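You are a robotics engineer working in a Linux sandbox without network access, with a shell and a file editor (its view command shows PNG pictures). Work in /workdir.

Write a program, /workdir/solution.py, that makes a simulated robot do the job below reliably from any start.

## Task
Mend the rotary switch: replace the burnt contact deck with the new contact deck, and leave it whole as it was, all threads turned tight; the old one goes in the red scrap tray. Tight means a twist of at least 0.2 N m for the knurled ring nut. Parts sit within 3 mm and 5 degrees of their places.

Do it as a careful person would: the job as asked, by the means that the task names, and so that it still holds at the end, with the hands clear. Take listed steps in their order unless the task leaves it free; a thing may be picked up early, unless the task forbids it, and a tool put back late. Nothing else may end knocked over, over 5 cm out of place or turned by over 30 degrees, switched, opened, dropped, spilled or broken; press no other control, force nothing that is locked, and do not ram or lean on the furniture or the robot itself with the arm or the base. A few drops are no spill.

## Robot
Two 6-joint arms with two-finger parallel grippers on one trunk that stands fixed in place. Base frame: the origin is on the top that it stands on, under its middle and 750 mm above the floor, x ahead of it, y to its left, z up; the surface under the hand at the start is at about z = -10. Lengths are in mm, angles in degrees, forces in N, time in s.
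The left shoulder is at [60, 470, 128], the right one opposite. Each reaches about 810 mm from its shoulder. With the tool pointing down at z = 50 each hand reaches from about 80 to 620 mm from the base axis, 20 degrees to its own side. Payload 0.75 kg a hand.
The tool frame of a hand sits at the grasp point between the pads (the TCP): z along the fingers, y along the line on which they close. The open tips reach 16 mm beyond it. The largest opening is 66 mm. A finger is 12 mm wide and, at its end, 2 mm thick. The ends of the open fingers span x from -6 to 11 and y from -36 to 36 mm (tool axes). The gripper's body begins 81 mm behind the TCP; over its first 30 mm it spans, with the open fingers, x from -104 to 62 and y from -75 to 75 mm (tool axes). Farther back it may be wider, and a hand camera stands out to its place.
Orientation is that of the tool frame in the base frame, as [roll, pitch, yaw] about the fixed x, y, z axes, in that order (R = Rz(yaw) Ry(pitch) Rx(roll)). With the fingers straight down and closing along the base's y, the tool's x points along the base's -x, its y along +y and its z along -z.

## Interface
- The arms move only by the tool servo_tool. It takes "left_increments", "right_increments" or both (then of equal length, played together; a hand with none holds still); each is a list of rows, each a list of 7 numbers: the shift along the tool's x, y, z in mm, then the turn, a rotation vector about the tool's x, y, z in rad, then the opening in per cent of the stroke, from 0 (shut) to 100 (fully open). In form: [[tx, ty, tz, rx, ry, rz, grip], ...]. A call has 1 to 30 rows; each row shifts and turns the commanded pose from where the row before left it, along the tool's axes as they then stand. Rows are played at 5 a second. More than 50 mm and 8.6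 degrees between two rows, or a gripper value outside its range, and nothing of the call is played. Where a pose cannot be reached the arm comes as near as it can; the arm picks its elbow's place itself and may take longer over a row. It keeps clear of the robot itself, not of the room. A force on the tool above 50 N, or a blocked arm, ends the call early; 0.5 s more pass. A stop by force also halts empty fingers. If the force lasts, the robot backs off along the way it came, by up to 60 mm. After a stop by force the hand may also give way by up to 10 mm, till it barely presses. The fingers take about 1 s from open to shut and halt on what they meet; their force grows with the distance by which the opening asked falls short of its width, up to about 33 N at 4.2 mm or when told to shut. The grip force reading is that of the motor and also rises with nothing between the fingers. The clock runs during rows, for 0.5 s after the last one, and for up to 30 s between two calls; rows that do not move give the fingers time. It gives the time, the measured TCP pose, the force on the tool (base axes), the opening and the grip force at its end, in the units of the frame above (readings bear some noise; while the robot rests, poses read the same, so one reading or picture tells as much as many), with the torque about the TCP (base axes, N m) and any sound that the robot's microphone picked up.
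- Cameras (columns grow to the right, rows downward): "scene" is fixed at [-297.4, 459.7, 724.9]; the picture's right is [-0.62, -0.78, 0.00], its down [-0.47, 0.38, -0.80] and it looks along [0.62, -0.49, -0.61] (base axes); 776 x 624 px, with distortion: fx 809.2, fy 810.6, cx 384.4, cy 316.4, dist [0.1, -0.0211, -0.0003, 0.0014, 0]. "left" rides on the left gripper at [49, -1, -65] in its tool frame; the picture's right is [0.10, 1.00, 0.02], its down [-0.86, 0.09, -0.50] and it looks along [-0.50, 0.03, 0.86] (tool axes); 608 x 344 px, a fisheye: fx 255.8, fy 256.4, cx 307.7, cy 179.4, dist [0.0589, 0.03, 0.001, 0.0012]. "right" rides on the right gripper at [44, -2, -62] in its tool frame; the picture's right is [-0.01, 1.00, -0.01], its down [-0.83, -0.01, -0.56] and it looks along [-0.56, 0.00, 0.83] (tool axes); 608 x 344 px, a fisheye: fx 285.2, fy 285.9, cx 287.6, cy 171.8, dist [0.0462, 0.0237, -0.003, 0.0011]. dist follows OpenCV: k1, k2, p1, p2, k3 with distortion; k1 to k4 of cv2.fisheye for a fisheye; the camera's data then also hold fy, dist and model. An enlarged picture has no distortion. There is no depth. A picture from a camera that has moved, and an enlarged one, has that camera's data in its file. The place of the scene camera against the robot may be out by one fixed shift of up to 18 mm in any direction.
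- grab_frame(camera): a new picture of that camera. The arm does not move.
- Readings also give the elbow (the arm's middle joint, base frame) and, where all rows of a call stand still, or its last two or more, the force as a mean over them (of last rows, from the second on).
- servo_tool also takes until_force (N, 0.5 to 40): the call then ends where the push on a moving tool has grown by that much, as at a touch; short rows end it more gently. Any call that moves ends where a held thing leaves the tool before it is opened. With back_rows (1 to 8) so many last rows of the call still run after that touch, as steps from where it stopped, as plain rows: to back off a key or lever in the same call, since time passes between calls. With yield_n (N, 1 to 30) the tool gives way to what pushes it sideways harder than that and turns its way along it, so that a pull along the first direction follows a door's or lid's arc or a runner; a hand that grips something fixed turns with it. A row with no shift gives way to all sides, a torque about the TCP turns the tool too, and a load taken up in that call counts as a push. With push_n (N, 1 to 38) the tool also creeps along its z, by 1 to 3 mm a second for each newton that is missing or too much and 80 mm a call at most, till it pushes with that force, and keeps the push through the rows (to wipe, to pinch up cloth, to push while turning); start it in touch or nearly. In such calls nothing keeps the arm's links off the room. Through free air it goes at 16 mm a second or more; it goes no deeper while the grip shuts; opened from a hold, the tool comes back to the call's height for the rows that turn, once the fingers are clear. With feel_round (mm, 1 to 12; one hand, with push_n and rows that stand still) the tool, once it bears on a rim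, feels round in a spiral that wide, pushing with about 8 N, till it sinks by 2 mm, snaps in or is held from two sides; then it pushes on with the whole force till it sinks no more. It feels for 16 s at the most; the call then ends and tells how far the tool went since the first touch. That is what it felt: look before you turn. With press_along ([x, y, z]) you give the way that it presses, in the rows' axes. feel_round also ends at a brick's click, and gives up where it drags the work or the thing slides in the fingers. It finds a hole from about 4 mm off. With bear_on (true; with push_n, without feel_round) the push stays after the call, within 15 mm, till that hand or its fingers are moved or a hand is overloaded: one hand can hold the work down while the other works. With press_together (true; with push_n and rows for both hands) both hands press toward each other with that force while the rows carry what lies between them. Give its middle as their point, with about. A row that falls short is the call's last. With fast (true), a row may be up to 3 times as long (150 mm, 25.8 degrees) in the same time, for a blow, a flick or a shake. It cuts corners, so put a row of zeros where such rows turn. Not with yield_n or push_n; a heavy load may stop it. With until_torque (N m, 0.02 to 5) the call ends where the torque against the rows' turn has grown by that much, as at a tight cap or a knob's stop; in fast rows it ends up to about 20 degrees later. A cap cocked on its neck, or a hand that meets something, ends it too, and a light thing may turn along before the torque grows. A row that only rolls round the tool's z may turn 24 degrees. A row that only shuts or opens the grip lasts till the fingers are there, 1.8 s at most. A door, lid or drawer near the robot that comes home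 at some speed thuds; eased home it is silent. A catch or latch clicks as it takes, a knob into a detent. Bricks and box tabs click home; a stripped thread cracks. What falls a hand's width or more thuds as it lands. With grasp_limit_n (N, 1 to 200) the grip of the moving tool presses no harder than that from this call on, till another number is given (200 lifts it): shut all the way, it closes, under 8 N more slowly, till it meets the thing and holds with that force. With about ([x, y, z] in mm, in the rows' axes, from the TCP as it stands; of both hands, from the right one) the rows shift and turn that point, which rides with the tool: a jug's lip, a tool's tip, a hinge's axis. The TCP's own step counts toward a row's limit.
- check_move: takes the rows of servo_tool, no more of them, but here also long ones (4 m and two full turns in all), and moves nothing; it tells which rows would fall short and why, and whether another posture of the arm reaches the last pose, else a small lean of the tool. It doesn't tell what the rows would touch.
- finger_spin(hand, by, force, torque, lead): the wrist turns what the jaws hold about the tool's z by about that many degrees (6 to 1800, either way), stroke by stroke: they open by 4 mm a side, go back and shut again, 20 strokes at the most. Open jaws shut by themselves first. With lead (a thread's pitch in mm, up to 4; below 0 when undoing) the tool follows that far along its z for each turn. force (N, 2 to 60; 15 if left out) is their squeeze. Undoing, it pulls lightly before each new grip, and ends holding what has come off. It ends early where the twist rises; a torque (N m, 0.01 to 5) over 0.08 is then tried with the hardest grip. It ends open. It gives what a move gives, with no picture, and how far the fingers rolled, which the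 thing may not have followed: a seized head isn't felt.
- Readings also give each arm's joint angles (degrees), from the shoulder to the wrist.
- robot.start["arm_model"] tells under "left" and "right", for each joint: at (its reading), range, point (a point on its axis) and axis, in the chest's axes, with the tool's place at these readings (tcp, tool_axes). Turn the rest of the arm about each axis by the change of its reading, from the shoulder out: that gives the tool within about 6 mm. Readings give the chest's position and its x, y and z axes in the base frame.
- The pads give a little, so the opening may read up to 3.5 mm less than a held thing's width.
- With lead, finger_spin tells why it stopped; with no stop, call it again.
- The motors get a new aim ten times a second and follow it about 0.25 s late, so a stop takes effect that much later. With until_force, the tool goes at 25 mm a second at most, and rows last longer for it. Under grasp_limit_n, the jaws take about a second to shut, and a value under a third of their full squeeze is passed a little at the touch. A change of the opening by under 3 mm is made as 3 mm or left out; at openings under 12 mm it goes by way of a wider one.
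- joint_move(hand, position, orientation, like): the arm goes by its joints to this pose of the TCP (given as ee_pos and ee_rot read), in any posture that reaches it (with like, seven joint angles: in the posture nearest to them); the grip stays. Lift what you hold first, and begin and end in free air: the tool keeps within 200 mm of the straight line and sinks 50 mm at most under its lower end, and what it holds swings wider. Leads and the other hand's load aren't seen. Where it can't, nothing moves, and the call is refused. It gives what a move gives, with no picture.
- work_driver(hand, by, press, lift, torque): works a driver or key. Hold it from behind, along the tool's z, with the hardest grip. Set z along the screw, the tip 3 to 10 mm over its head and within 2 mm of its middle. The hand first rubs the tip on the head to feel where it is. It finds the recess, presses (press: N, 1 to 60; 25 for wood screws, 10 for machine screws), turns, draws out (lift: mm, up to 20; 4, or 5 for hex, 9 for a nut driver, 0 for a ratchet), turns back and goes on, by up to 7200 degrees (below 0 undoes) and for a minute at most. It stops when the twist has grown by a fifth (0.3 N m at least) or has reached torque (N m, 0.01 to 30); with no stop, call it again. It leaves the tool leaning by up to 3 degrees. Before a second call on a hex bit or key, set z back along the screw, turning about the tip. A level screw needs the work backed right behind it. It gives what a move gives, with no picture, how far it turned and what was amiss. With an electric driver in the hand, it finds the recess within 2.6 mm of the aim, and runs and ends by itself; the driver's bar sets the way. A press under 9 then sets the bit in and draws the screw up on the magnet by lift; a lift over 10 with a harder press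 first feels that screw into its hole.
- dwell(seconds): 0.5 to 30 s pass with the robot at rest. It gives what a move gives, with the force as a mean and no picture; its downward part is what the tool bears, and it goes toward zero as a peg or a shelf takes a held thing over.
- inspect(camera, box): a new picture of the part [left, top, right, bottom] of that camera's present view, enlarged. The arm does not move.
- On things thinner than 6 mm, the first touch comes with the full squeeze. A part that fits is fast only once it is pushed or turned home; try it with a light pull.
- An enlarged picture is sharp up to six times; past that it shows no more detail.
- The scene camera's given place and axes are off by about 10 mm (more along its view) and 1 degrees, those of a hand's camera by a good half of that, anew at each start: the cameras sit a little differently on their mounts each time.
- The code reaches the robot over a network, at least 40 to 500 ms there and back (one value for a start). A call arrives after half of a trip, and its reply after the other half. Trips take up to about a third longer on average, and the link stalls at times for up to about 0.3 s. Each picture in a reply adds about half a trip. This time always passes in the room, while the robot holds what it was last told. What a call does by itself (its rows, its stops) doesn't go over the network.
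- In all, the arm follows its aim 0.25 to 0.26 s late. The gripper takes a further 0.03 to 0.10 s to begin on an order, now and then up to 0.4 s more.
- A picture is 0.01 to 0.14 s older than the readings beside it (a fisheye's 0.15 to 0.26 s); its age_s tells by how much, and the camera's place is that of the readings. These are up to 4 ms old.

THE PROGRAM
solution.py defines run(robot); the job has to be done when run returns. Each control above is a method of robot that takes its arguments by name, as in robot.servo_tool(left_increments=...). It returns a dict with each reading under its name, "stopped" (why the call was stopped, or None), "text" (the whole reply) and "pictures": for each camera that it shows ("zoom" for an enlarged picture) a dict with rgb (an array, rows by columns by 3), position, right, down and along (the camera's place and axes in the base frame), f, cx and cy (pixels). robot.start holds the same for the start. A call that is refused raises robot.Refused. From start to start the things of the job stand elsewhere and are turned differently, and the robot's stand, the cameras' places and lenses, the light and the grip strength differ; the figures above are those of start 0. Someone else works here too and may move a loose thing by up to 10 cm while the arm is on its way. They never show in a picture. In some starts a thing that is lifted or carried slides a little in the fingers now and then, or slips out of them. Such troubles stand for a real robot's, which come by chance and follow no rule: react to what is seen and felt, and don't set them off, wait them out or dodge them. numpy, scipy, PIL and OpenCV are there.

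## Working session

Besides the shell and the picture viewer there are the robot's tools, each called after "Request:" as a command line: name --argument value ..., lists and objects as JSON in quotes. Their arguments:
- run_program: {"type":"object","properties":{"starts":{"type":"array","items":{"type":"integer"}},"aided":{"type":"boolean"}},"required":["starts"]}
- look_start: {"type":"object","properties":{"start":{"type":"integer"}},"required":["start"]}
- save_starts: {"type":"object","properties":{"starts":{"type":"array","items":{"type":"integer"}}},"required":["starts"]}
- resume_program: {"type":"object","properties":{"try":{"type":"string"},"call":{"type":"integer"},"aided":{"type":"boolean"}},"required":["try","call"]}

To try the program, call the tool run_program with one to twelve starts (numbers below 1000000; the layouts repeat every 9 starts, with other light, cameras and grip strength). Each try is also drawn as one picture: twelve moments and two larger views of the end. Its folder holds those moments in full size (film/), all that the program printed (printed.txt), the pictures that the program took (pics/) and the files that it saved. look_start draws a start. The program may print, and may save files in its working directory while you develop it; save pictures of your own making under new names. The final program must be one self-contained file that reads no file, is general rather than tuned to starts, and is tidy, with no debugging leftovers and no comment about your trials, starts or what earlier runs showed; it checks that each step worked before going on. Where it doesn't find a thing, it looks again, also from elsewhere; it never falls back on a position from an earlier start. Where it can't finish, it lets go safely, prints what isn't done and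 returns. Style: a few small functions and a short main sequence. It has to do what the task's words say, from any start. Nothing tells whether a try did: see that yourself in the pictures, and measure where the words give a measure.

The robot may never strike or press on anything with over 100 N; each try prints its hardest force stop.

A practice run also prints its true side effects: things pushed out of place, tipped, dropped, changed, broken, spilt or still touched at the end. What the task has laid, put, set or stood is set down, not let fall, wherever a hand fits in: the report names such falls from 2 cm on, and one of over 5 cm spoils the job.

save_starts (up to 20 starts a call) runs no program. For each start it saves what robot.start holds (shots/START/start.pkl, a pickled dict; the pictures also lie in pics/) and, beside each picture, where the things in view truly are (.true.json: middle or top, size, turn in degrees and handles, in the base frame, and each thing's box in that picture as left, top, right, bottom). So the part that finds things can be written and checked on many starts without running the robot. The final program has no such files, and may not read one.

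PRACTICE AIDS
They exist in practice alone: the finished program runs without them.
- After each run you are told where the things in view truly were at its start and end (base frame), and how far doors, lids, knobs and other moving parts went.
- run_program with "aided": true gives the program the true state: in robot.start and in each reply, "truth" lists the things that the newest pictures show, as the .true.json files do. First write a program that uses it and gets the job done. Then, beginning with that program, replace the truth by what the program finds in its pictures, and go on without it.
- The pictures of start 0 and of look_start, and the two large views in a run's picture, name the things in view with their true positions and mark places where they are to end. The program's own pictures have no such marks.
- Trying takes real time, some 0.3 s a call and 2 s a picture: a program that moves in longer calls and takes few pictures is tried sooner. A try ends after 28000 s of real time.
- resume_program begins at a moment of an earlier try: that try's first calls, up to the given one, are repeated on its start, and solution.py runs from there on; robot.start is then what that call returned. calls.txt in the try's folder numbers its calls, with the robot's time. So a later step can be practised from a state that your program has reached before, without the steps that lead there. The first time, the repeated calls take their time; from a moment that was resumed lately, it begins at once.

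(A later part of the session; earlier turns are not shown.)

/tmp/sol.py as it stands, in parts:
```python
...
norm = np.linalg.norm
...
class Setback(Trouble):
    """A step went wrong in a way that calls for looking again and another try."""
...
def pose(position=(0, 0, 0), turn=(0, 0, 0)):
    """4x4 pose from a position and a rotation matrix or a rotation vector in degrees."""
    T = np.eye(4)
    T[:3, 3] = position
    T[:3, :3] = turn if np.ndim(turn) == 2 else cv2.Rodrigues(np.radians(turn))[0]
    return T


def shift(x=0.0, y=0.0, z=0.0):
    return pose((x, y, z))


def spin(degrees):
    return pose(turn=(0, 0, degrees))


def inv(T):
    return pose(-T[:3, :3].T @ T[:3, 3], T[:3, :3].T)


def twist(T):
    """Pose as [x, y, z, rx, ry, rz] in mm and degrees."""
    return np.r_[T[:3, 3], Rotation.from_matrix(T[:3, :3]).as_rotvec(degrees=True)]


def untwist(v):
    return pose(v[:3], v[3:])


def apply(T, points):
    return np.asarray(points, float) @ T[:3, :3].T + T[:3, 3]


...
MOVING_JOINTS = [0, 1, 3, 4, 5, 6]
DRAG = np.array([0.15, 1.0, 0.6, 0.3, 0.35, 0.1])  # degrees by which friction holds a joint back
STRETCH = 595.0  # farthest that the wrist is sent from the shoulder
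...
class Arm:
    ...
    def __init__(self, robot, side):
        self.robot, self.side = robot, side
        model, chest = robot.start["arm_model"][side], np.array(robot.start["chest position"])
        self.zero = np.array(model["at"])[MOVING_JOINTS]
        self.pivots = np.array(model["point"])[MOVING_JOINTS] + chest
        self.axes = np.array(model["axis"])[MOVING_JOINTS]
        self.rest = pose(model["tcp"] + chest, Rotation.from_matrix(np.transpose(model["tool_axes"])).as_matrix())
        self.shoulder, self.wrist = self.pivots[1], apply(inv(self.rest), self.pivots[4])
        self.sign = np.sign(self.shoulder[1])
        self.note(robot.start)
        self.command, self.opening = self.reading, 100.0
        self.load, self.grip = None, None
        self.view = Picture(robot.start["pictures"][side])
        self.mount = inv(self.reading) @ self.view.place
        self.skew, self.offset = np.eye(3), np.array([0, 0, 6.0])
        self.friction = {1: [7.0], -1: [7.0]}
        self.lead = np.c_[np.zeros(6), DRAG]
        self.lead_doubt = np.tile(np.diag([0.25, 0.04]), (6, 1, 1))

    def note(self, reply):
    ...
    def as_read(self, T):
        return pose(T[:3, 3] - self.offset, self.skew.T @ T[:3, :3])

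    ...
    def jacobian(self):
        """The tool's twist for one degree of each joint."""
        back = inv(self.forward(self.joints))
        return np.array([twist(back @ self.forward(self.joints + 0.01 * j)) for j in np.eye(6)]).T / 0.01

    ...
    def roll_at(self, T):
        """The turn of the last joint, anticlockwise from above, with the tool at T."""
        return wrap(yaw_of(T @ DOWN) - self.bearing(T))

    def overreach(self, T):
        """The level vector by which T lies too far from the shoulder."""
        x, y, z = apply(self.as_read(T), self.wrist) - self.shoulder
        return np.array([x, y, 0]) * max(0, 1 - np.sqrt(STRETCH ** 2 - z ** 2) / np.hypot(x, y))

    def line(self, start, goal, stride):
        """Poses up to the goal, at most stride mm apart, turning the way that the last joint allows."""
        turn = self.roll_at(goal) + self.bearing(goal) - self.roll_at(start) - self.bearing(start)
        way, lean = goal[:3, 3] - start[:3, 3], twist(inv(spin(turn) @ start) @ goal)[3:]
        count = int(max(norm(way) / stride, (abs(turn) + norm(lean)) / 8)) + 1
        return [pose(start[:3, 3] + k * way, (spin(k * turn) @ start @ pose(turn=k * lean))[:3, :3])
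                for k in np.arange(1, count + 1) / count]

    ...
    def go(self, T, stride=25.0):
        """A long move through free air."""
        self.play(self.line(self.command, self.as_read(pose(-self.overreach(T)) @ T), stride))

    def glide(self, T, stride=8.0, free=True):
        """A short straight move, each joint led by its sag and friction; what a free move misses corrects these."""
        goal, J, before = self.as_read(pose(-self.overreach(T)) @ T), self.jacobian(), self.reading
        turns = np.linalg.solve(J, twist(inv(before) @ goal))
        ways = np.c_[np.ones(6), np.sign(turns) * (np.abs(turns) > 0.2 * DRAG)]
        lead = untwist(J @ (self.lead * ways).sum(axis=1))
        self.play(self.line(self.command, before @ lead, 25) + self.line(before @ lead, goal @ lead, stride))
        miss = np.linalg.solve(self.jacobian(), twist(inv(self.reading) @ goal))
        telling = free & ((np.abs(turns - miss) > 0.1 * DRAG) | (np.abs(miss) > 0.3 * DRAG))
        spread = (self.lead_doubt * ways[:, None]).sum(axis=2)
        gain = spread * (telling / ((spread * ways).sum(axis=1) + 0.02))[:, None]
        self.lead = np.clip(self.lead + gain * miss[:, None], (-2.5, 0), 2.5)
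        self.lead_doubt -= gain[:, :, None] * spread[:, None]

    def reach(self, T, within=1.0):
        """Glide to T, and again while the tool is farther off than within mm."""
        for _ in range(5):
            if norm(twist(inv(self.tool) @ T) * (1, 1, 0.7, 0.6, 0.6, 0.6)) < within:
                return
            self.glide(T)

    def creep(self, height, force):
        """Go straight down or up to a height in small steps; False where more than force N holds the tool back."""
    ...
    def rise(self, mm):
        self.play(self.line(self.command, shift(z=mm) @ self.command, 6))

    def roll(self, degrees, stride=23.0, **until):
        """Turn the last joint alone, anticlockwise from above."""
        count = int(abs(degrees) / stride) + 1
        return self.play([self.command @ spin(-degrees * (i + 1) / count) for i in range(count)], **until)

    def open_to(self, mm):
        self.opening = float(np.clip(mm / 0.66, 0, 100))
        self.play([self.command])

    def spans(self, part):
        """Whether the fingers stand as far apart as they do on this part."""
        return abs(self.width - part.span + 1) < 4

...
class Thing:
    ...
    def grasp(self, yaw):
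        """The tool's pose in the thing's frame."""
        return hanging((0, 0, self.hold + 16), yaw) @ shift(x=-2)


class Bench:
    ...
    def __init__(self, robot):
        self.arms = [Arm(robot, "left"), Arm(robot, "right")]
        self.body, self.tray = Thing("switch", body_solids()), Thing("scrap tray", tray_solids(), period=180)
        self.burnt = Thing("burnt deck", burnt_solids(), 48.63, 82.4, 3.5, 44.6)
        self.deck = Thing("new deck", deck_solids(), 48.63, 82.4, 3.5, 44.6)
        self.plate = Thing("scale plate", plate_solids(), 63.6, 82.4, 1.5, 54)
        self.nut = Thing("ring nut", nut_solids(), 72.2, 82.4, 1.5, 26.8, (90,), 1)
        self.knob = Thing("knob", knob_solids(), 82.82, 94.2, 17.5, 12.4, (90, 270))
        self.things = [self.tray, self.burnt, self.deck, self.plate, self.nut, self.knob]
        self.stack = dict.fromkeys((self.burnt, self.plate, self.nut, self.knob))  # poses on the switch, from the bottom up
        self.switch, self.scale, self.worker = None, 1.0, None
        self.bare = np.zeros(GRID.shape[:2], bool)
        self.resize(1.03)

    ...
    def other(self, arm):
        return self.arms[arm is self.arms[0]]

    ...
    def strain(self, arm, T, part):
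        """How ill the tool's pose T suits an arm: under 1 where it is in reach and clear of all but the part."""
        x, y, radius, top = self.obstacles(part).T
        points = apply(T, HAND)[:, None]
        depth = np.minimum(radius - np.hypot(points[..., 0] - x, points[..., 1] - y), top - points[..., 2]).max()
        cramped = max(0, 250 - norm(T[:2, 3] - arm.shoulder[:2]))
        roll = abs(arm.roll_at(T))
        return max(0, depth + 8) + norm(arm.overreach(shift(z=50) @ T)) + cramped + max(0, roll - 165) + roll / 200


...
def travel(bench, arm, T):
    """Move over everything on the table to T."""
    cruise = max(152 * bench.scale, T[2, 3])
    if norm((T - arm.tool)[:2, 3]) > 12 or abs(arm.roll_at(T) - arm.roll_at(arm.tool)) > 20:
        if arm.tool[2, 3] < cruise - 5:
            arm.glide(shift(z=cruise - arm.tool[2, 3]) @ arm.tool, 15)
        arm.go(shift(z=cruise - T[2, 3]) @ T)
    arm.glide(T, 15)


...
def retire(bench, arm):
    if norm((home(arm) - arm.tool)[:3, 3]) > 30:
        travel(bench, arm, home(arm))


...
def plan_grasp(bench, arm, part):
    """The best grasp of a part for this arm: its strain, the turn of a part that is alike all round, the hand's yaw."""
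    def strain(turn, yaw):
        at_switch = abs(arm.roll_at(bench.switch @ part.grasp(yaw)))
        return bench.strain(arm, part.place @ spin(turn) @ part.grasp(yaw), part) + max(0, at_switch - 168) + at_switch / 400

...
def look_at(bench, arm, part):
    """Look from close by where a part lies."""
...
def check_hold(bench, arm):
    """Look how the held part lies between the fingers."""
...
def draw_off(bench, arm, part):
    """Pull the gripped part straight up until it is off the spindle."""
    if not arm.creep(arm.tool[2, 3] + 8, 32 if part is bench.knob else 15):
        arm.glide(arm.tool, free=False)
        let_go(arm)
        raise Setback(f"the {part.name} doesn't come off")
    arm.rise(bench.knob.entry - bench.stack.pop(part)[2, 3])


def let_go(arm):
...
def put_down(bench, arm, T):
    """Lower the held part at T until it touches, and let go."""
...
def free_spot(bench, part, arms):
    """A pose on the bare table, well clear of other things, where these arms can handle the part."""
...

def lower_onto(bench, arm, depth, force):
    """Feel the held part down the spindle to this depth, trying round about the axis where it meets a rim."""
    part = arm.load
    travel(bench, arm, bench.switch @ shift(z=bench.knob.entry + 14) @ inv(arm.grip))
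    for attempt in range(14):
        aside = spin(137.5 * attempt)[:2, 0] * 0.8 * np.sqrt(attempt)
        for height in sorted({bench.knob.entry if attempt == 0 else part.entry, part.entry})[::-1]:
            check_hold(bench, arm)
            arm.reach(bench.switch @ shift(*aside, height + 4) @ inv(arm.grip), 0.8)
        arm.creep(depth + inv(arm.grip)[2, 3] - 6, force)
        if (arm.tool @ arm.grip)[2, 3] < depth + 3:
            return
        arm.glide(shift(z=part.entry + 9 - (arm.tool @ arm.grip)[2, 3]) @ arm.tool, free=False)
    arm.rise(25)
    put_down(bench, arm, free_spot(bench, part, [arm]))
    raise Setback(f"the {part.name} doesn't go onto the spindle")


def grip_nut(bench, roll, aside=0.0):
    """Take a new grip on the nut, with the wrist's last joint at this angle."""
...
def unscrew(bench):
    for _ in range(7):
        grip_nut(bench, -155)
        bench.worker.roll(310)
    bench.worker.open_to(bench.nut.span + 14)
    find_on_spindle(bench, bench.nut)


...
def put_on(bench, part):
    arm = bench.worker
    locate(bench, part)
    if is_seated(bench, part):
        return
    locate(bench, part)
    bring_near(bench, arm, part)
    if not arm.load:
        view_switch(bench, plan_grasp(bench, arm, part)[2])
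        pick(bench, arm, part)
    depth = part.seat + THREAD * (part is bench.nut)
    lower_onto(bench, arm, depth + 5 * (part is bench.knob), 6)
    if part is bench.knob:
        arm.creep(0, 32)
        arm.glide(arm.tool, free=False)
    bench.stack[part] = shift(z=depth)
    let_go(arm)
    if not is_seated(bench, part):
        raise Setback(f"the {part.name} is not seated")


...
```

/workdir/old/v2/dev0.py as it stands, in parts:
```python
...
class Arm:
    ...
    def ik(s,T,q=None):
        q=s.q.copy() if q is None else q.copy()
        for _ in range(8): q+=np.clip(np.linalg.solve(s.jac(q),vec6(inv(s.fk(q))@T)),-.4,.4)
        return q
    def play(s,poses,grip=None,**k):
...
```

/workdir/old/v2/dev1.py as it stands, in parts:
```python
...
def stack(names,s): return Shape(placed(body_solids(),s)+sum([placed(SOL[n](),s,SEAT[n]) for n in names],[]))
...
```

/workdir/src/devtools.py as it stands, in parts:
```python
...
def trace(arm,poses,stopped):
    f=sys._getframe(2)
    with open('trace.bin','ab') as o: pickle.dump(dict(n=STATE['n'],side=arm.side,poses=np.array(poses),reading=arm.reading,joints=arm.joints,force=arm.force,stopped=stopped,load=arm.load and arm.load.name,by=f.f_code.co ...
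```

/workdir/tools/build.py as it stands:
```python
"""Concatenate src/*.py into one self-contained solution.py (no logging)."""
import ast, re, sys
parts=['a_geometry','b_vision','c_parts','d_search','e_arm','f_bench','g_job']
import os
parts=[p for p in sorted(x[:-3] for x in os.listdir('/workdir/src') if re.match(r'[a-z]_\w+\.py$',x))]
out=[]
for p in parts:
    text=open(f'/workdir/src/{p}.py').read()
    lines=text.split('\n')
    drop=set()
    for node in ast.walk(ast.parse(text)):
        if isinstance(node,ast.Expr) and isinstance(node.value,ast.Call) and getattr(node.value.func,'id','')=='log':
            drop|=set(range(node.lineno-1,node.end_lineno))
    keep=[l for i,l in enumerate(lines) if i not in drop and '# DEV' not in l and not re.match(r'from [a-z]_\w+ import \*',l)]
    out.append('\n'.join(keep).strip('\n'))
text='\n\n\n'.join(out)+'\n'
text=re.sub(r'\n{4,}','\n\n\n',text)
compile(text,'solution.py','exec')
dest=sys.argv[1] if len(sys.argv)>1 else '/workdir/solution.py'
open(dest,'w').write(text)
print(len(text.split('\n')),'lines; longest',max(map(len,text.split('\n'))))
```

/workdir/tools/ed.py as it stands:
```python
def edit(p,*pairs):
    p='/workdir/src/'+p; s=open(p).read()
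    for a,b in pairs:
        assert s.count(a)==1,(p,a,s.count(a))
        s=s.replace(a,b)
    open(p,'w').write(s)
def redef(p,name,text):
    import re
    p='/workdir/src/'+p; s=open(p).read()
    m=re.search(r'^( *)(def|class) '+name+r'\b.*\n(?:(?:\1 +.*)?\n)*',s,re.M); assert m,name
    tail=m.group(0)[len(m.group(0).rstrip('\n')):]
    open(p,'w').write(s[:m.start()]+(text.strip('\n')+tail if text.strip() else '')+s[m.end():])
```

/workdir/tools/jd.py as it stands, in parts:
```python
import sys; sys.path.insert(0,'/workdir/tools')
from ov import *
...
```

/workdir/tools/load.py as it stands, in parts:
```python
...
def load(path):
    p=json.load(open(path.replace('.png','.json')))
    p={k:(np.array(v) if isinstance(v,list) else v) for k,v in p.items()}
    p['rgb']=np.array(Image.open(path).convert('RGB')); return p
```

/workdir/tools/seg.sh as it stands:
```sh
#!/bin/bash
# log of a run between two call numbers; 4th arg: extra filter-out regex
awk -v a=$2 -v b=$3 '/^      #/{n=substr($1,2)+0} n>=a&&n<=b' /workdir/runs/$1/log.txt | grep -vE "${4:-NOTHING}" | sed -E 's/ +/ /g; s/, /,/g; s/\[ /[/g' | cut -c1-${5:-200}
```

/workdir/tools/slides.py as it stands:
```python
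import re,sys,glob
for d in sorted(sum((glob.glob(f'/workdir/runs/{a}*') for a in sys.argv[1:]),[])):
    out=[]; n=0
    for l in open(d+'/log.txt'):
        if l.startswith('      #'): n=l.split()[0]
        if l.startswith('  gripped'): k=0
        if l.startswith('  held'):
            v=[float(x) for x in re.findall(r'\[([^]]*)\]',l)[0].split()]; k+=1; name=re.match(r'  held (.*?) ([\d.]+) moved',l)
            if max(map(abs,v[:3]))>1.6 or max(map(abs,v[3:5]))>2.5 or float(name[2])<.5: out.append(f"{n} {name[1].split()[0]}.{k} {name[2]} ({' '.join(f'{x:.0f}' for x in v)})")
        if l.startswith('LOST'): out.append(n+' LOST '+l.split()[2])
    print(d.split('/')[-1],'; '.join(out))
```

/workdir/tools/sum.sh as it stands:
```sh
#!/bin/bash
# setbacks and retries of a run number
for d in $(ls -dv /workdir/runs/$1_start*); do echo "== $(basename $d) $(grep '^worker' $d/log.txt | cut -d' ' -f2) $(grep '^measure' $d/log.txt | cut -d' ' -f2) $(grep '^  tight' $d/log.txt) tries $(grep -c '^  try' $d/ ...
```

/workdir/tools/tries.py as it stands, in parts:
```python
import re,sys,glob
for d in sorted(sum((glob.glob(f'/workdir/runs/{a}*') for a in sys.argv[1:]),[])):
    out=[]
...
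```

```bash
cd /workdir && mkdir -p old/v4 && cp src/*.py old/v4/ && cat > /tmp/e1.py <<'EOF'
import sys; sys.path.insert(0,'/workdir/tools')
from ed import *
edit('e_arm.py',
("DRAG = np.array([0.15, 1.0, 0.6, 0.3, 0.35, 0.1])","DRAG = np.array([0.15, 1.0, 0.5, 0.12, 0.25, 0.2])"),
("""        self.lead = np.c_[np.zeros(6), DRAG]
        self.lead_doubt = np.tile(np.diag([0.25, 0.04]), (6, 1, 1))
""","""        self.lead = np.c_[np.zeros(6), DRAG]  # for each joint, its sag and its drag
        self.lead_doubt = np.tile(np.diag([0.15, 0.01]), (6, 1, 1))
"""),
("self.play(self.line(self.command, self.as_read(pose(-self.overreach(T)) @ T), stride))","self.play(self.line(self.command, self.in_reach(self.as_read(T)), stride))"))
redef('e_arm.py','overreach','''
    def in_reach(self, T, stretch=STRETCH):
        """T, drawn level towards the shoulder if it lies too far from it."""
        x, y, z = apply(T, self.wrist) - self.shoulder
        excess = max(0, 1 - np.sqrt(stretch ** 2 - z ** 2) / np.hypot(x, y))
        return shift(-excess * x, -excess * y) @ T
''')
redef('e_arm.py','play','''
    def row(self, T):
        """The row that takes the command to T, in the finest steps that the robot takes."""
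        step = twist(inv(self.command) @ self.in_reach(T, STRETCH + 7))
        way, turn = step[:3].round(1), step[3:].round(2)
        self.command = self.command @ pose(way, turn)
        self.lead_doubt += np.diag([0.1, 0.0005]) * (norm(way) + 1) / 300
        return [*way.tolist(), *np.radians(turn).tolist(), self.opening]

    def play(self, poses, **until):
        """Command these poses, one row each; False where the stop that was asked for ends them."""
        for first in range(0, len(poses), 30):
            rows = [self.row(T) for T in poses[first:first + 30]]
            reply = self.note(self.robot.servo_tool(**{f"{self.side}_increments": rows}, **until))
            trace(self, poses[first:first + 30], reply["stopped"])  # DEV
            if reply["stopped"] or "out of reach" in reply["text"]:
                self.command = self.reading
                if until and "asked" in str(reply["stopped"]):
                    return False
                raise Setback(reply["stopped"] or "a pose is out of reach")
            if self.load and not self.spans(self.load):
                raise Setback(f"the {self.load.name} has slipped from the fingers")
        return True
''')
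redef('e_arm.py','glide','''
    def glide(self, T, stride=8.0, free=True):
        """A short straight move, each joint led by its sag and friction; what a free move misses corrects these."""
        goal, J, before = self.in_reach(self.as_read(T)), self.jacobian(), self.reading
        turns = np.linalg.solve(J, twist(inv(before) @ goal))
        ways = np.c_[np.ones(6), np.sign(turns) * (np.abs(turns) > 0.2 * DRAG)]
        lead = untwist(J @ (self.lead * ways).sum(axis=1))
        self.play(self.line(self.command, before @ lead, 25) + self.line(before @ lead, goal @ lead, stride))
        miss, ending = (np.linalg.solve(self.jacobian(), twist(inv(T) @ goal)) for T in (self.reading, before))
        steady = np.abs(ending - turns) < 0.8 * np.abs(turns) + 0.05
        telling = free & steady & ((np.abs(turns - miss) > 0.1 * DRAG) | (np.abs(miss) > 0.3 * DRAG))
        spread = (self.lead_doubt * ways[:, None]).sum(axis=2)
        gain = spread * (telling / ((spread * ways).sum(axis=1) + 0.03))[:, None]
        self.lead = np.clip(self.lead + gain * miss[:, None], (-2.5, 0), 2.5)
        self.lead_doubt += np.diag([0.005, 0]) - gain[:, :, None] * spread[:, None]
        log('     glide', turns, 'miss', twist(inv(self.reading) @ goal), miss, 'lead', self.lead.T.ravel())
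''')
edit('e_arm.py',("    def roll(self, degrees",'''    def wiggle(self):
        """Rock the hand a little about its wrist, so that a hole which bears on a rim slips over it."""
        wrist = pose(self.wrist)
        leans = [(*spin(60 * i)[:2, 0] * min(1, (i + 1) / 6), 1.5 * np.sin(1.7 * i)) for i in range(13)]
        self.play([self.command @ wrist @ pose(turn=lean) @ inv(wrist) for lean in leans] + [self.command])

    def roll(self, degrees'''))
edit('f_bench.py',
("""        roll = abs(arm.roll_at(T))
        return max(0, depth + 8) + norm(arm.overreach(shift(z=50) @ T)) + cramped""","""        roll, lifted = abs(arm.roll_at(T)), arm.as_read(shift(z=50) @ T)
        return max(0, depth + 8) + norm(arm.in_reach(lifted) - lifted) + cramped"""),
("63.6, 82.4, 1.5, 54)","63.6, 82.4, 0, 54)"),("72.2, 82.4, 1.5, 26.8","72.2, 82.4, 0, 26.8"),
("""        arm.go(shift(z=cruise - T[2, 3]) @ T)
    arm.glide(T, 15)""","""        arm.go(shift(z=cruise - T[2, 3]) @ T)
    arm.glide(T, 15)"""))
redef('g_job.py','pick','''
def approach(bench, arm, part, grasp):
    """Bring the open fingers round a part, looking until it is seen to lie still under them."""
    arm.open_to(part.span + 28)
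    travel(bench, arm, shift(z=45) @ part.place @ grasp)
    for _ in range(5):
        look_at(bench, arm, part)
        if bench.strain(arm, part.place @ grasp, part) > plan_grasp(bench, arm, part)[0] + 1:
            raise Setback(f"the {part.name} calls for another grasp")
        above = shift(z=22) @ part.place @ grasp
        if norm(twist(inv(arm.tool) @ above)) < 7:
            break
        travel(bench, arm, above)
        arm.reach(above, 3)
    else:
        raise Setback(f"the hand doesn't get over the {part.name}")
    arm.reach(shift(z=17) @ part.place @ grasp, 1.5)
    arm.reach(shift(z=max(0, 2.5 - part.hold)) @ part.place @ grasp, 1.2)
    if not part.hold:
        arm.creep((part.place @ grasp)[2, 3] - 3 * (part not in bench.stack), 3)


def pick(bench, arm, part):
    """Grip a part, on the table or on the spindle, and lift it clear."""
    retire(bench, bench.other(arm))
    _, turn, yaw = plan_grasp(bench, arm, part)
    part.place, grasp = part.place @ spin(turn), part.grasp(yaw)
    log('pick', arm.side, part.name, yaw, twist(part.place))
    approach(bench, arm, part, grasp)
    arm.open_to(0)
    log('  gripped', arm.width, part.span, twist(inv(arm.tool) @ part.place @ grasp))
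    if not arm.spans(part):
        raise Setback(f"the fingers missed the {part.name}")
    was, (x, _, z) = part.place, (inv(arm.tool) @ part.place @ grasp)[:3, 3]
    arm.load, arm.grip, part.place = part, shift(x, 0, z) @ inv(grasp), None
    if part in bench.stack:
        return draw_off(bench, arm, part)
    arm.glide(shift(z=20) @ arm.tool)
    check_hold(bench, arm)
    if slack(arm) > 4:
        put_down(bench, arm, was)
        raise Setback(f"the {part.name} has slid in the fingers")
''')
edit('g_job.py',
("""    arm.rise(bench.knob.entry - bench.stack.pop(part)[2, 3])
""","""    arm.rise(bench.knob.entry - bench.stack.pop(part)[2, 3])
    check_hold(bench, arm)
"""),
("def approach(bench",'''def slack(arm):
    """How much lower the held part hangs than it should."""
    return apply(inv(arm.grip), (0, 0, 16))[2] - arm.load.hold


def approach(bench'''),
("for _ in range(7):\n        grip_nut(bench, -155)","for _ in range(8):\n        grip_nut(bench, -155)"),
("lower_onto(bench, arm, depth + 5 * (part is bench.knob), 6)","lower_onto(bench, arm, depth + 4 * (part is bench.knob))"))
redef('g_job.py','lower_onto','''
def sink(bench, arm, depth):
    """Lower the held part, wiggling it where it meets a rim; tells whether it got down the spindle to this depth."""
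    for wiggles in range(4):
        if wiggles:
            arm.wiggle()
        arm.creep(depth + inv(arm.grip)[2, 3] - 6, 6)
        x, y, z = (inv(bench.switch) @ arm.tool @ arm.grip)[:3, 3]
        log('  down', twist(inv(bench.switch) @ arm.tool @ arm.grip), depth, arm.force)
        if z < depth + 3 or np.hypot(x, y) > 3.5:
            return np.hypot(x, y) <= 3.5
    return False


def lower_onto(bench, arm, depth):
    """Feel the held part down the spindle to this depth, trying round about the axis where it doesn't go."""
    part = arm.load
    travel(bench, arm, bench.switch @ shift(z=bench.knob.entry + 14) @ inv(arm.grip))
    for attempt in range(5):
        aside = spin(137.5 * attempt)[:2, 0] * 0.9 * np.sqrt(attempt)
        for height in sorted({bench.knob.entry if attempt == 0 else part.entry, part.entry})[::-1]:
            check_hold(bench, arm)
            arm.reach(bench.switch @ shift(*aside, height + 4) @ inv(arm.grip), 0.8)
        log('  try', attempt, aside, twist(inv(bench.switch) @ arm.tool @ arm.grip))
        if sink(bench, arm, depth):
            return
        arm.glide(shift(z=part.entry + 9 - (arm.tool @ arm.grip)[2, 3]) @ arm.tool, free=False)
    arm.rise(25)
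    put_down(bench, arm, free_spot(bench, part, [arm]))
    raise Setback(f"the {part.name} doesn't go onto the spindle")
''')
EOF
python /tmp/e1.py && grep -n overreach src/*.py; python tools/build.py /tmp/sol.py
```

```text
1157 lines; longest 129
```

Request:
run_program --starts '[18,19,21,22,23,24,25,26]' --aided true

```text
start 18: the program ran to its end; ended at 902 s after 654 calls; force stops 0; side effects: none; picture: runs/025_start18/film.png
truly, at the start (base frame, mm): new contact deck middle [193.0, -26.0, -2.0], turned -24.0 degrees; scale plate middle [300.0, 106.0, 60.0], turned -82.0 degrees; knurled ring nut middle [300.0, 106.0, 71.0], turned -3.0 degrees; pointer knob middle [301.0, 106.0, 90.0], turned -82.0 degrees; burnt contact deck middle [300.0, 106.0, 48.0], turned -82.0 degrees; red scrap tray top [287.0, -186.0, -6.0], turned -86.0 degrees; red scrap tray middle [287.0, -186.0, 1.0], turned -86.0 degrees; switch leaflet middle [494.0, 223.0, 114.0], turned -85.0 degrees
truly, at the end (base frame, mm): new contact deck middle [301.0, 106.0, 48.0], turned -82.0 degrees; scale plate middle [300.0, 107.0, 60.0], turned -80.0 degrees; knurled ring nut middle [300.0, 106.0, 69.0], turned 47.0 degrees; pointer knob middle [301.0, 106.0, 90.0], turned -82.0 degrees; burnt contact deck middle [286.0, -186.0, 2.0], turned -177.0 degrees; red scrap tray top [287.0, -186.0, -6.0], turned -86.0 degrees; red scrap tray middle [287.0, -186.0, 1.0], turned -86.0 degrees; switch leaflet middle [494.0, 223.0, 114.0], turned -85.0 degrees

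start 19: the program ran to its end; ended at 861 s after 657 calls; force stops 0; side effects: none; picture: runs/025_start19/film.png
truly, at the start (base frame, mm): new contact deck middle [185.0, -53.0, 2.0], turned -48.0 degrees; scale plate middle [296.0, 90.0, 61.0], turned -84.0 degrees; knurled ring nut middle [296.0, 90.0, 72.0], turned -5.0 degrees; pointer knob middle [297.0, 90.0, 90.0], turned -84.0 degrees; burnt contact deck middle [296.0, 90.0, 50.0], turned -84.0 degrees; red scrap tray top [277.0, -198.0, -2.0], turned -100.0 degrees; red scrap tray middle [277.0, -198.0, 6.0], turned -100.0 degrees; switch leaflet middle [552.0, 61.0, 122.0], turned -89.0 degrees
truly, at the end (base frame, mm): new contact deck middle [295.0, 90.0, 50.0], turned -84.0 degrees; scale plate middle [295.0, 90.0, 61.0], turned -84.0 degrees; knurled ring nut middle [296.0, 90.0, 71.0], turned -49.0 degrees; pointer knob middle [297.0, 90.0, 90.0], turned -84.0 degrees; burnt contact deck middle [274.0, -196.0, 5.0], turned 170.0 degrees; red scrap tray top [277.0, -198.0, -2.0], turned -100.0 degrees; red scrap tray middle [277.0, -198.0, 6.0], turned -100.0 degrees; switch leaflet middle [552.0, 61.0, 122.0], turned -89.0 degrees

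start 21: the program ran to its end; ended at 945 s after 761 calls; force stops 1, the hardest at 50 N; side effects: none; picture: runs/025_start21/film.png
truly, at the start (base frame, mm): new contact deck middle [114.0, -14.0, 5.0], turned -70.0 degrees; scale plate middle [305.0, 25.0, 65.0], turned -102.0 degrees; knurled ring nut middle [305.0, 25.0, 75.0], turned 155.0 degrees; pointer knob middle [306.0, 25.0, 94.0], turned -102.0 degrees; burnt contact deck middle [305.0, 25.0, 54.0], turned -102.0 degrees; red scrap tray top [335.0, -136.0, 2.0], turned -99.0 degrees; red scrap tray middle [335.0, -136.0, 10.0], turned -99.0 degrees; switch leaflet middle [592.0, 64.0, 121.0], turned -100.0 degrees
truly, at the end (base frame, mm): new contact deck middle [304.0, 25.0, 54.0], turned -102.0 degrees; scale plate middle [305.0, 24.0, 65.0], turned -104.0 degrees; knurled ring nut middle [305.0, 25.0, 75.0], turned 128.0 degrees; pointer knob middle [306.0, 25.0, 94.0], turned -102.0 degrees; burnt contact deck middle [334.0, -142.0, 9.0], turned 170.0 degrees; red scrap tray top [335.0, -136.0, 2.0], turned -99.0 degrees; red scrap tray middle [335.0, -136.0, 10.0], turned -99.0 degrees; switch leaflet middle [592.0, 64.0, 121.0], turned -100.0 degrees

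start 22: the program ran to its end; ended at 900 s after 682 calls; force stops 0; side effects: none; picture: runs/025_start22/film.png
truly, at the start (base frame, mm): new contact deck middle [176.0, -25.0, 2.0], turned -53.0 degrees; scale plate middle [240.0, 93.0, 66.0], turned -76.0 degrees; knurled ring nut middle [240.0, 93.0, 77.0], turned 163.0 degrees; pointer knob middle [240.0, 94.0, 97.0], turned -76.0 degrees; burnt contact deck middle [240.0, 93.0, 54.0], turned -76.0 degrees; red scrap tray top [369.0, -160.0, -2.0], turned -91.0 degrees; switch leaflet middle [440.0, 226.0, 132.0], turned -71.0 degrees; red scrap tray middle [369.0, -160.0, 5.0], turned -91.0 degrees
truly, at the end (base frame, mm): new contact deck middle [239.0, 93.0, 54.0], turned -76.0 degrees; scale plate middle [239.0, 93.0, 66.0], turned -77.0 degrees; knurled ring nut middle [240.0, 93.0, 76.0], turned -179.0 degrees; pointer knob middle [240.0, 94.0, 97.0], turned -77.0 degrees; burnt contact deck middle [367.0, -169.0, 6.0], turned 177.0 degrees; red scrap tray top [369.0, -160.0, -2.0], turned -91.0 degrees; switch leaflet middle [440.0, 226.0, 132.0], turned -71.0 degrees; red scrap tray middle [369.0, -160.0, 5.0], turned -91.0 degrees

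start 23: the program ran to its end; ended at 936 s after 670 calls; force stops 0; side effects: none; picture: runs/025_start23/film.png
truly, at the start (base frame, mm): new contact deck middle [133.0, -4.0, 2.0], turned -87.0 degrees; scale plate middle [298.0, 71.0, 64.0], turned -86.0 degrees; knurled ring nut middle [298.0, 71.0, 75.0], turned -127.0 degrees; pointer knob middle [298.0, 71.0, 94.0], turned -86.0 degrees; burnt contact deck middle [298.0, 71.0, 52.0], turned -86.0 degrees; red scrap tray top [392.0, -260.0, -2.0], turned -68.0 degrees; switch leaflet middle [498.0, 184.0, 132.0], turned -69.0 degrees; red scrap tray middle [392.0, -260.0, 5.0], turned -68.0 degrees
truly, at the end (base frame, mm): new contact deck middle [297.0, 72.0, 52.0], turned -86.0 degrees; scale plate middle [297.0, 71.0, 64.0], turned -86.0 degrees; knurled ring nut middle [298.0, 71.0, 74.0], turned -66.0 degrees; pointer knob middle [298.0, 71.0, 94.0], turned -86.0 degrees; burnt contact deck middle [392.0, -259.0, 6.0], turned -159.0 degrees; red scrap tray top [392.0, -260.0, -2.0], turned -68.0 degrees; red scrap tray middle [392.0, -260.0, 5.0], turned -68.0 degrees; switch leaflet middle [498.0, 184.0, 132.0], turned -69.0 degrees

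start 24: the program ran to its end; ended at 975 s after 788 calls; force stops 0; side effects: none; picture: runs/025_start24/film.png
truly, at the start (base frame, mm): new contact deck middle [200.0, -138.0, 4.0], turned -80.0 degrees; scale plate middle [310.0, 11.0, 64.0], turned -101.0 degrees; knurled ring nut middle [310.0, 11.0, 73.0], turned 38.0 degrees; pointer knob middle [311.0, 11.0, 93.0], turned -101.0 degrees; burnt contact deck middle [310.0, 11.0, 52.0], turned -101.0 degrees; red scrap tray top [435.0, -273.0, 0.0], turned -128.0 degrees; switch leaflet middle [477.0, 76.0, 134.0], turned -100.0 degrees; red scrap tray middle [435.0, -273.0, 8.0], turned -128.0 degrees
truly, at the end (base frame, mm): new contact deck middle [310.0, 11.0, 52.0], turned -99.0 degrees; scale plate middle [310.0, 12.0, 64.0], turned -99.0 degrees; knurled ring nut middle [310.0, 11.0, 73.0], turned -160.0 degrees; pointer knob middle [311.0, 11.0, 93.0], turned -101.0 degrees; burnt contact deck middle [439.0, -276.0, 8.0], turned 142.0 degrees; red scrap tray top [434.0, -274.0, 0.0], turned -128.0 degrees; red scrap tray middle [434.0, -274.0, 8.0], turned -128.0 degrees; switch leaflet middle [477.0, 76.0, 134.0], turned -99.0 degrees

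start 25: the program ran to its end; ended at 1282 s after 890 calls; force stops 0; side effects: none; picture: runs/025_start25/film.png
truly, at the start (base frame, mm): new contact deck middle [119.0, -58.0, 4.0], turned -100.0 degrees; scale plate middle [326.0, 17.0, 65.0], turned -100.0 degrees; knurled ring nut middle [326.0, 17.0, 76.0], turned 168.0 degrees; pointer knob middle [327.0, 17.0, 94.0], turned -100.0 degrees; burnt contact deck middle [326.0, 17.0, 53.0], turned -100.0 degrees; red scrap tray top [364.0, -237.0, 0.0], turned -105.0 degrees; switch leaflet middle [506.0, 65.0, 134.0], turned -98.0 degrees; red scrap tray middle [364.0, -237.0, 8.0], turned -105.0 degrees
truly, at the end (base frame, mm): new contact deck middle [326.0, 17.0, 53.0], turned -100.0 degrees; scale plate middle [326.0, 17.0, 65.0], turned -100.0 degrees; knurled ring nut middle [326.0, 17.0, 74.0], turned -123.0 degrees; pointer knob middle [327.0, 17.0, 94.0], turned -100.0 degrees; burnt contact deck middle [362.0, -244.0, 8.0], turned 164.0 degrees; red scrap tray top [364.0, -237.0, 0.0], turned -105.0 degrees; red scrap tray middle [364.0, -237.0, 8.0], turned -105.0 degrees; switch leaflet middle [506.0, 65.0, 134.0], turned -98.0 degrees

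start 26: the program ran to its end; ended at 974 s after 693 calls; force stops 0; side effects: none; picture: runs/025_start26/film.png
truly, at the start (base frame, mm): new contact deck middle [248.0, -45.0, 1.0], turned -114.0 degrees; scale plate middle [292.0, 84.0, 61.0], turned -87.0 degrees; knurled ring nut middle [292.0, 84.0, 72.0], turned -58.0 degrees; pointer knob middle [293.0, 84.0, 90.0], turned -87.0 degrees; burnt contact deck middle [292.0, 84.0, 49.0], turned -87.0 degrees; red scrap tray top [411.0, -163.0, -3.0], turned -88.0 degrees; switch leaflet middle [485.0, 187.0, 122.0], turned -78.0 degrees; red scrap tray middle [411.0, -163.0, 5.0], turned -88.0 degrees
truly, at the end (base frame, mm): new contact deck middle [292.0, 84.0, 49.0], turned -87.0 degrees; scale plate middle [291.0, 84.0, 61.0], turned -87.0 degrees; knurled ring nut middle [292.0, 84.0, 70.0], turned -57.0 degrees; pointer knob middle [293.0, 84.0, 90.0], turned -87.0 degrees; burnt contact deck middle [409.0, -165.0, 5.0], turned -172.0 degrees; red scrap tray top [411.0, -163.0, -3.0], turned -88.0 degrees; switch leaflet middle [485.0, 187.0, 122.0], turned -78.0 degrees; red scrap tray middle [411.0, -163.0, 5.0], turned -88.0 degrees
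```

```bash
cd /workdir; tools/sum.sh 025; python tools/tries.py 025 | cut -c1-250; python tools/slides.py 025; ls runs/025_start21 | grep -v pkl
```

```text
== 025_start18 left 1.03   tight 0.46 0.04 0.36 tries 4
== 025_start19 left 0.99   tight 0.46 0.07 0.36 tries 4
== 025_start21 left 1.01   tight 0.41 0.06 0.32 tries 4
#155 take_off ring nut | SETBACK stopped in row 1 (left hand): the force on the tool passed its limit at 50 N (the readings are from af
#626 screw_on ring nut | SETBACK the ring nut doesn't come tight
== 025_start22 left 1.06   tight 0.64 0.05 0.36 tries 4
== 025_start23 left 1.03   tight 0.57 0.02 0.36 tries 4
== 025_start24 left 0.98   tight 0.43 0.06 0.36 tries 4
#642 screw_on ring nut | SETBACK the ring nut doesn't come tight
== 025_start25 left 1.0   tight 0.59 0.06 0.36 tries 4
#307 scrap burnt deck | SETBACK stopped in row 7 (right hand): the held thing left the tool; the commanded pose is now the measured on
#310 scrap burnt deck | LOST burnt deck [ 329.4    25.76  114.08 -116.01  137.05    0.13]
#348 scrap burnt deck | SETBACK stopped in row 4 (right hand): the held thing left the tool; the commanded pose is now the measured on
#351 scrap burnt deck | LOST burnt deck [ 328.26   24.64  101.96 -117.4   136.29   -0.71]
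#426 put_on new deck | SETBACK the new deck is not where it was
#485 put_on new deck | SETBACK stopped in row 8 (right hand): the held thing left the tool; the commanded pose is now the measured on
#488 put_on new deck | LOST new deck [ 198.31  -92.77  129.42  116.65 -136.32    0.76]
== 025_start26 left 0.99   tight 0.66 0.01 0.36 tries 4
025_start18 
   deck: (-0.0,0.5>0.2,0.7,1.0)
   plate: (0.1,-0.1>0.1,-0.5,1.2)
   nut: (-0.2,-0.2>0.2,-0.1,0.1)
   knob: (-0.1,0.2>0.3,0.8,-2.6)
025_start19 
   deck: (-0.2,-0.4>0.7,1.0,0.1)
   plate: (0.6,0.2>1.0,1.4,0.5)
   nut: (0.0,-0.5>1.6,1.2,-2.7)
   knob: (0.7,0.2>1.3,0.5,-2.9)
025_start21 
   deck: (-0.6,-1.3>-1.1,-1.7,37.2) (-0.6,-1.3>0.7,0.7,1.7)
   plate: (0.3,-0.0>0.8,-0.1,1.1)
   nut: (-0.2,-0.0>0.8,0.1,-1.2)
   knob: (1.2,-0.7>0.7,-1.4,7.7) (1.2,-0.7>-0.7,-0.8,7.2) (1.2,-0.7>-0.5,-1.0,-1.2)
025_start22 
   deck: (0.2,-0.1>2.1,-0.5,0.3)
   plate: (-0.3,-0.4>0.9,-0.1,-0.2)
   nut: (1.1,0.2>-0.8,-0.0,-2.0)
   knob: (0.5,0.4>0.6,0.6,8.0) (0.5,0.4>-0.1,-0.3,6.9) (0.5,0.4>-0.2,-0.4,-1.6)
025_start23 
   deck: (-0.1,0.4>0.1,-0.0,0.7)
   plate: (0.2,0.5>1.6,0.5,1.0)
   nut: (0.1,0.3>0.6,0.2,-1.2)
   knob: (-0.4,0.3>-0.7,-0.7,6.6) (-0.4,0.3>-0.1,1.5,-2.8)
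025_start24 
   deck: (1.3,0.7>0.7,1.2,0.5)
   plate: (0.2,0.2>-0.4,0.8,19.6) (0.2,0.2>-0.9,-0.1,-0.1)
   nut: (0.2,-0.4>1.3,0.3,3.5) (0.2,-0.4>-0.3,1.3,-2.6)
   knob: (-1.2,-0.7>0.3,0.9,-3.1)
025_start25 
   deck: (-0.5,-0.6>0.9,0.4,0.9)
   plate: (-0.3,0.1>0.5,-0.2,-0.2)
   nut: (0.3,0.4>-0.4,0.2,-0.6)
   knob: (0.5,-0.2>-0.2,0.6,-2.9)
025_start26 
   deck: (0.0,-0.4>1.8,0.6,0.3)
   plate: (1.3,-0.3>0.3,-0.1,-0.3)
   nut: (-0.4,0.4>-0.9,1.4,-0.4)
   knob: (-0.3,-0.3>0.2,-0.7,5.9) (-0.3,-0.3>0.4,0.9,-2.6)
025_start18 #217 ring.1 0.91 (-0 1 -2 -0 -0 0); #343 burnt.2 0.58 (-1 0 0 0 4 -0)
025_start19 #224 ring.1 0.93 (-0 2 -3 -1 -0 0); #458 scale.1 0.91 (2 0 -1 -0 3 0)
025_start21 #388 new.2 0.92 (0 0 -4 0 0 -0)
025_start22 #220 ring.1 0.85 (0 2 -4 -0 0 0)
025_start23 #223 ring.1 0.95 (-0 1 -2 -0 -0 0)
025_start24 #235 ring.1 0.95 (-0 0 -2 -1 -0 -0)
025_start25 #227 ring.1 0.94 (-0 2 -2 -0 0 0); #310 LOST deck; #351 LOST deck; #488 LOST deck
025_start26 #227 ring.1 0.98 (-0 2 -2 -1 -0 -0)
calls.txt
film
film.png
log.txt
pics
printed.txt
solution.py
trace.bin
```

```bash
cd /workdir && tools/seg.sh 025_start25 296 314 'glide' 230; echo ...;  tools/seg.sh 025_start25 338 352 'glide' 200; echo ...; tools/seg.sh 025_start25 478 488 'glide' 200
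```

```text
 #296 r t434.8 n3 [327.3,20.6,83.8] [-177.7,-1.1,-101.2] F [5.1,11.1,-3.7] M [-0.25,0.23,-0.02] w 65.9
 #298 picture deck[119.0,-58.0,4.0]-100.0/0 plat[156.0,104.0,1.0]-100.0/0 nut[322.0,195.0,2.0]143.0/0 knob[245.0,138.0,9.0]-100.0/0 burnt[326.0,18.0,53.0]-100.0/0 tray[364.0,-237.0,8.0]-105.0/0
 switch 0.79 [0.12 0.17 -0.1 0.04 0.08 -0. ]
 #299 r t437.5 n2 [326.8,19.0,80.1] [-177.5,-1.0,-101.1] F [15.6,26.5,1.5] M [-0.27,0.25,0.0] w 65.9
 #300 r t439.0 n4 [327.4,20.8,67.3] [-177.4,-0.6,-101.1] F [2.4,4.4,5.4] M [-0.36,0.09,-0.01] w 65.9
 #301 r t440.2 n2 [326.8,20.2,65.3] [-177.5,-0.8,-101.2] F [-6.5,-12.0,0.8] M [0.14,-0.16,0.01] w 65.9
 #302 r t442.0 n1 [326.8,20.2,65.2] [-177.5,-0.8,-101.2] F [-6.9,-10.5,-0.6] M [0.19,-0.22,-0.02] w 44.6
 gripped 44.6 44.79 [0.51 -0.21 1.35 -0.12 0.3 -0.04]
 #303 r t444.2 n7 [326.9,20.2,66.4] [-177.8,-1.0,-101.2] F [6.8,14.6,-2.6] M [0.05,-0.15,0.01] w 44.6
 #304 r t445.1 n1 [326.7,20.0,67.8] [-177.8,-1.1,-101.2] F [-3.0,-5.5,-7.4] M [0.26,-0.26,-0.04] w 44.6
 creep [328.2 24.26 72.28] [-3. -5.5 -7.4] 7.0
 #305 r t446.1 n1 [326.8,19.9,69.3] [-177.8,-1.1,-101.2] F [-1.8,-4.1,-8.0] M [0.27,-0.25,-0.02] w 44.6
 creep [328.3 24.16 73.78] [-1.8 -4.1 -8. ] 7.0
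 #306 r t447.0 n1 [327.1,20.6,73.2] [-177.8,-1.0,-101.2] F [-4.6,-7.7,-7.4] M [0.27,-0.19,0.01] w 44.6
 creep [328.6 24.86 77.68] [-4.6 -7.7 -7.4] 7.5
 #307 r t449.6 n8 [327.9,21.5,109.6] [-177.4,-0.7,-101.4] F [-3.5,-10.5,-2.9] M [0.19,0.02,0.01] w 0.0 stopped in row 7 (right hand): the held thing left the tool; the commanded pose is now the measured one
SETBACK stopped in row 7 (right hand): the held thing left the tool; the commanded pose is now the measured one
STEP scrap burnt deck
 #309 l t452.2 n1 [246.6,272.5,215.4] [178.8,-0.9,162.1] F [-1.5,0.2,-1.9] M [-0.02,-0.19,0.03] w 65.9
 #310 l t453.1 n1 [246.6,272.5,215.4] [178.8,-0.9,162.1] F [-1.1,-0.2,-2.1] M [0.01,-0.16,0.01] w 65.9
LOST burnt deck [329.4 25.76 114.08 -116.01 137.05 0.13]
 #312 r t456.0 n1 [328.0,21.4,109.6] [-177.4,-0.7,-101.4] F [-5.4,-10.8,-3.2] M [0.2,0.04,0.02] w 14.0
 #313 r t457.9 n6 [327.6,21.0,152.8] [-177.2,-0.1,-101.6] F [-12.4,-24.4,-7.6] M [0.3,-0.08,0.01] w 14.0
 #314 r t460.1 n7 [311.1,-6.3,216.7] [-177.3,0.8,-101.6] F [14.5,26.7,8.8] M [0.36,-0.07,0.04] w 14.0
...
 #338 r t495.1 n2 [327.1,18.6,68.4] [-177.2,-0.3,-100.4] F [-4.1,-6.7,2.2] M [-0.24,0.2,0.03] w 65.9
 #339 r t496.2 n2 [327.2,19.2,67.8] [-177.3,-0.1,-100.5] F [3.2,6.3,4.6] M [-0.37,0.06,-0.01] w 65.9
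 #340 r t497.4 n2 [326.6,18.4,67.7] [-177.4,-0.3,-100.1] F [-7.9,-14.1,-1.0] M [0.3,-0.26,-0.03] w 65.9
 #341 r t499.2 n1 [326.5,17.7,66.4] [-177.5,-0.7,-100.1] F [-10.0,-20.1,0.0] M [0.2,-0.28,-0.01] w 44.6
 gripped 44.6 44.79 [-0.73 -0.05 0.91 0.07 -0.19 0.28]
 #342 r t501.3 n7 [326.1,17.8,67.8] [-177.7,-0.7,-100.2] F [3.3,9.4,-1.7] M [-0.07,-0.09,-0.08] w 44.6
 #343 r t502.3 n1 [326.1,17.6,68.1] [-177.7,-0.8,-100.2] F [-1.1,-0.1,-6.2] M [0.3,-0.23,-0.04] w 44.6
 creep [327.46 23.24 73.06] [-1.1 -0.1 -6.2] 7.4
 #344 r t503.3 n1 [326.2,17.4,68.7] [-177.7,-0.8,-100.2] F [-0.1,0.0,-8.9] M [0.37,-0.17,-0.05] w 44.6
 creep [327.56 23.04 73.66] [-0.1 0. -8.9] 7.4
 #345 r t504.2 n1 [326.5,17.6,70.4] [-177.6,-0.8,-100.2] F [-0.2,1.0,-9.2] M [0.37,-0.11,-0.02] w 44.6
 creep [327.86 23.24 75.36] [-0.2 1. -9.2] 7.4
 #346 r t505.1 n1 [326.7,17.5,72.4] [-177.6,-0.9,-100.2] F [1.0,1.3,-8.5] M [0.38,-0.11,0.03] w 44.6
 creep [328.06 23.14 77.36] [1. 1.3 -8.5] 7.7
 #347 r t506.1 n1 [326.4,17.5,74.5] [-177.6,-0.9,-100.2] F [0.5,0.7,-8.2] M [0.35,-0.13,0.01] w 44.6
 creep [327.76 23.14 79.46] [0.5 0.7 -8.2] 8.0
 #348 r t508.1 n8 [326.9,19.0,97.0] [-177.6,-0.5,-100.4] F [1.3,0.5,0.1] M [-0.13,0.27,0.01] w 5.4 stopped in row 4 (right hand): the held thing left the tool; the commanded pose is now the measured o
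SETBACK stopped in row 4 (right hand): the held thing left the tool; the commanded pose is now the measured one
STEP scrap burnt deck
 #350 l t510.7 n1 [252.6,268.3,206.9] [178.4,-1.7,162.4] F [-1.7,1.1,-1.7] M [-0.09,-0.21,-0.01] w 65.9
 #351 l t511.6 n1 [252.6,268.3,206.9] [178.4,-1.7,162.4] F [-2.6,0.7,-1.4] M [-0.12,-0.18,-0.02] w 65.9
LOST burnt deck [328.26 24.64 101.96 -117.4 136.29 -0.71]
...
 #478 r t704.6 n2 [196.5,-100.8,32.9] [-178.2,-0.5,-100.7] F [-1.7,-7.7,2.7] M [0.16,-0.1,0.0] w 65.9
 #479 r t706.1 n4 [195.9,-102.3,14.0] [-178.3,-0.7,-100.7] F [0.4,2.1,5.1] M [-0.33,0.17,-0.08] w 65.9
 #480 r t707.2 n2 [196.8,-101.0,16.1] [-178.0,-0.8,-100.7] F [-1.9,-6.9,-3.9] M [0.36,-0.04,-0.04] w 65.9
 #481 r t709.1 n1 [196.8,-101.0,16.2] [-178.0,-0.8,-100.7] F [-2.2,-6.9,0.3] M [0.29,-0.14,0.08] w 44.6
 gripped 44.6 44.79 [0.22 0.04 0.79 -0.11 0.01 0.16]
 #482 r t710.6 n4 [196.5,-101.1,36.6] [-178.1,-1.1,-100.6] F [-1.2,-0.5,-10.0] M [0.31,-0.17,0.03] w 44.6
 #484 picture deck[194.0,-103.0,24.0]-100.0/0 plat[156.0,104.0,1.0]-100.0/0 nut[322.0,195.0,2.0]143.0/0 knob[245.0,138.0,9.0]-100.0/0 burnt[362.0,-244.0,8.0]164.0/0 tray[364.0,-237.0,8.0]-105.0/0
 held new deck 0.97 moved [-0.22 -0.14 -0.32 -0.16 0.15 -0.02] in tool [2. 0.14 20.62] w 44.6
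put_down right new deck [204. 8. 0. -0. -0. -100.]
 #485 r t715.2 n9 [196.5,-99.1,123.4] [-178.1,-0.7,-100.8] F [-1.9,-2.1,-1.8] M [0.14,-0.09,0.0] w 0.0 stopped in row 8 (right hand): the held thing left the tool; the commanded pose is now the measur
SETBACK stopped in row 8 (right hand): the held thing left the tool; the commanded pose is now the measured one
STEP put_on new deck
 #487 l t717.8 n1 [253.9,268.6,208.5] [-178.1,-1.6,77.0] F [-2.8,1.1,-2.3] M [-0.11,-0.19,0.03] w 65.9
 #488 l t718.8 n1 [253.9,268.6,208.5] [-178.1,-1.6,77.0] F [-2.4,0.9,-2.0] M [-0.11,-0.18,0.01] w 65.9
LOST new deck [198.31 -92.77 129.42 116.65 -136.32 0.76]
```

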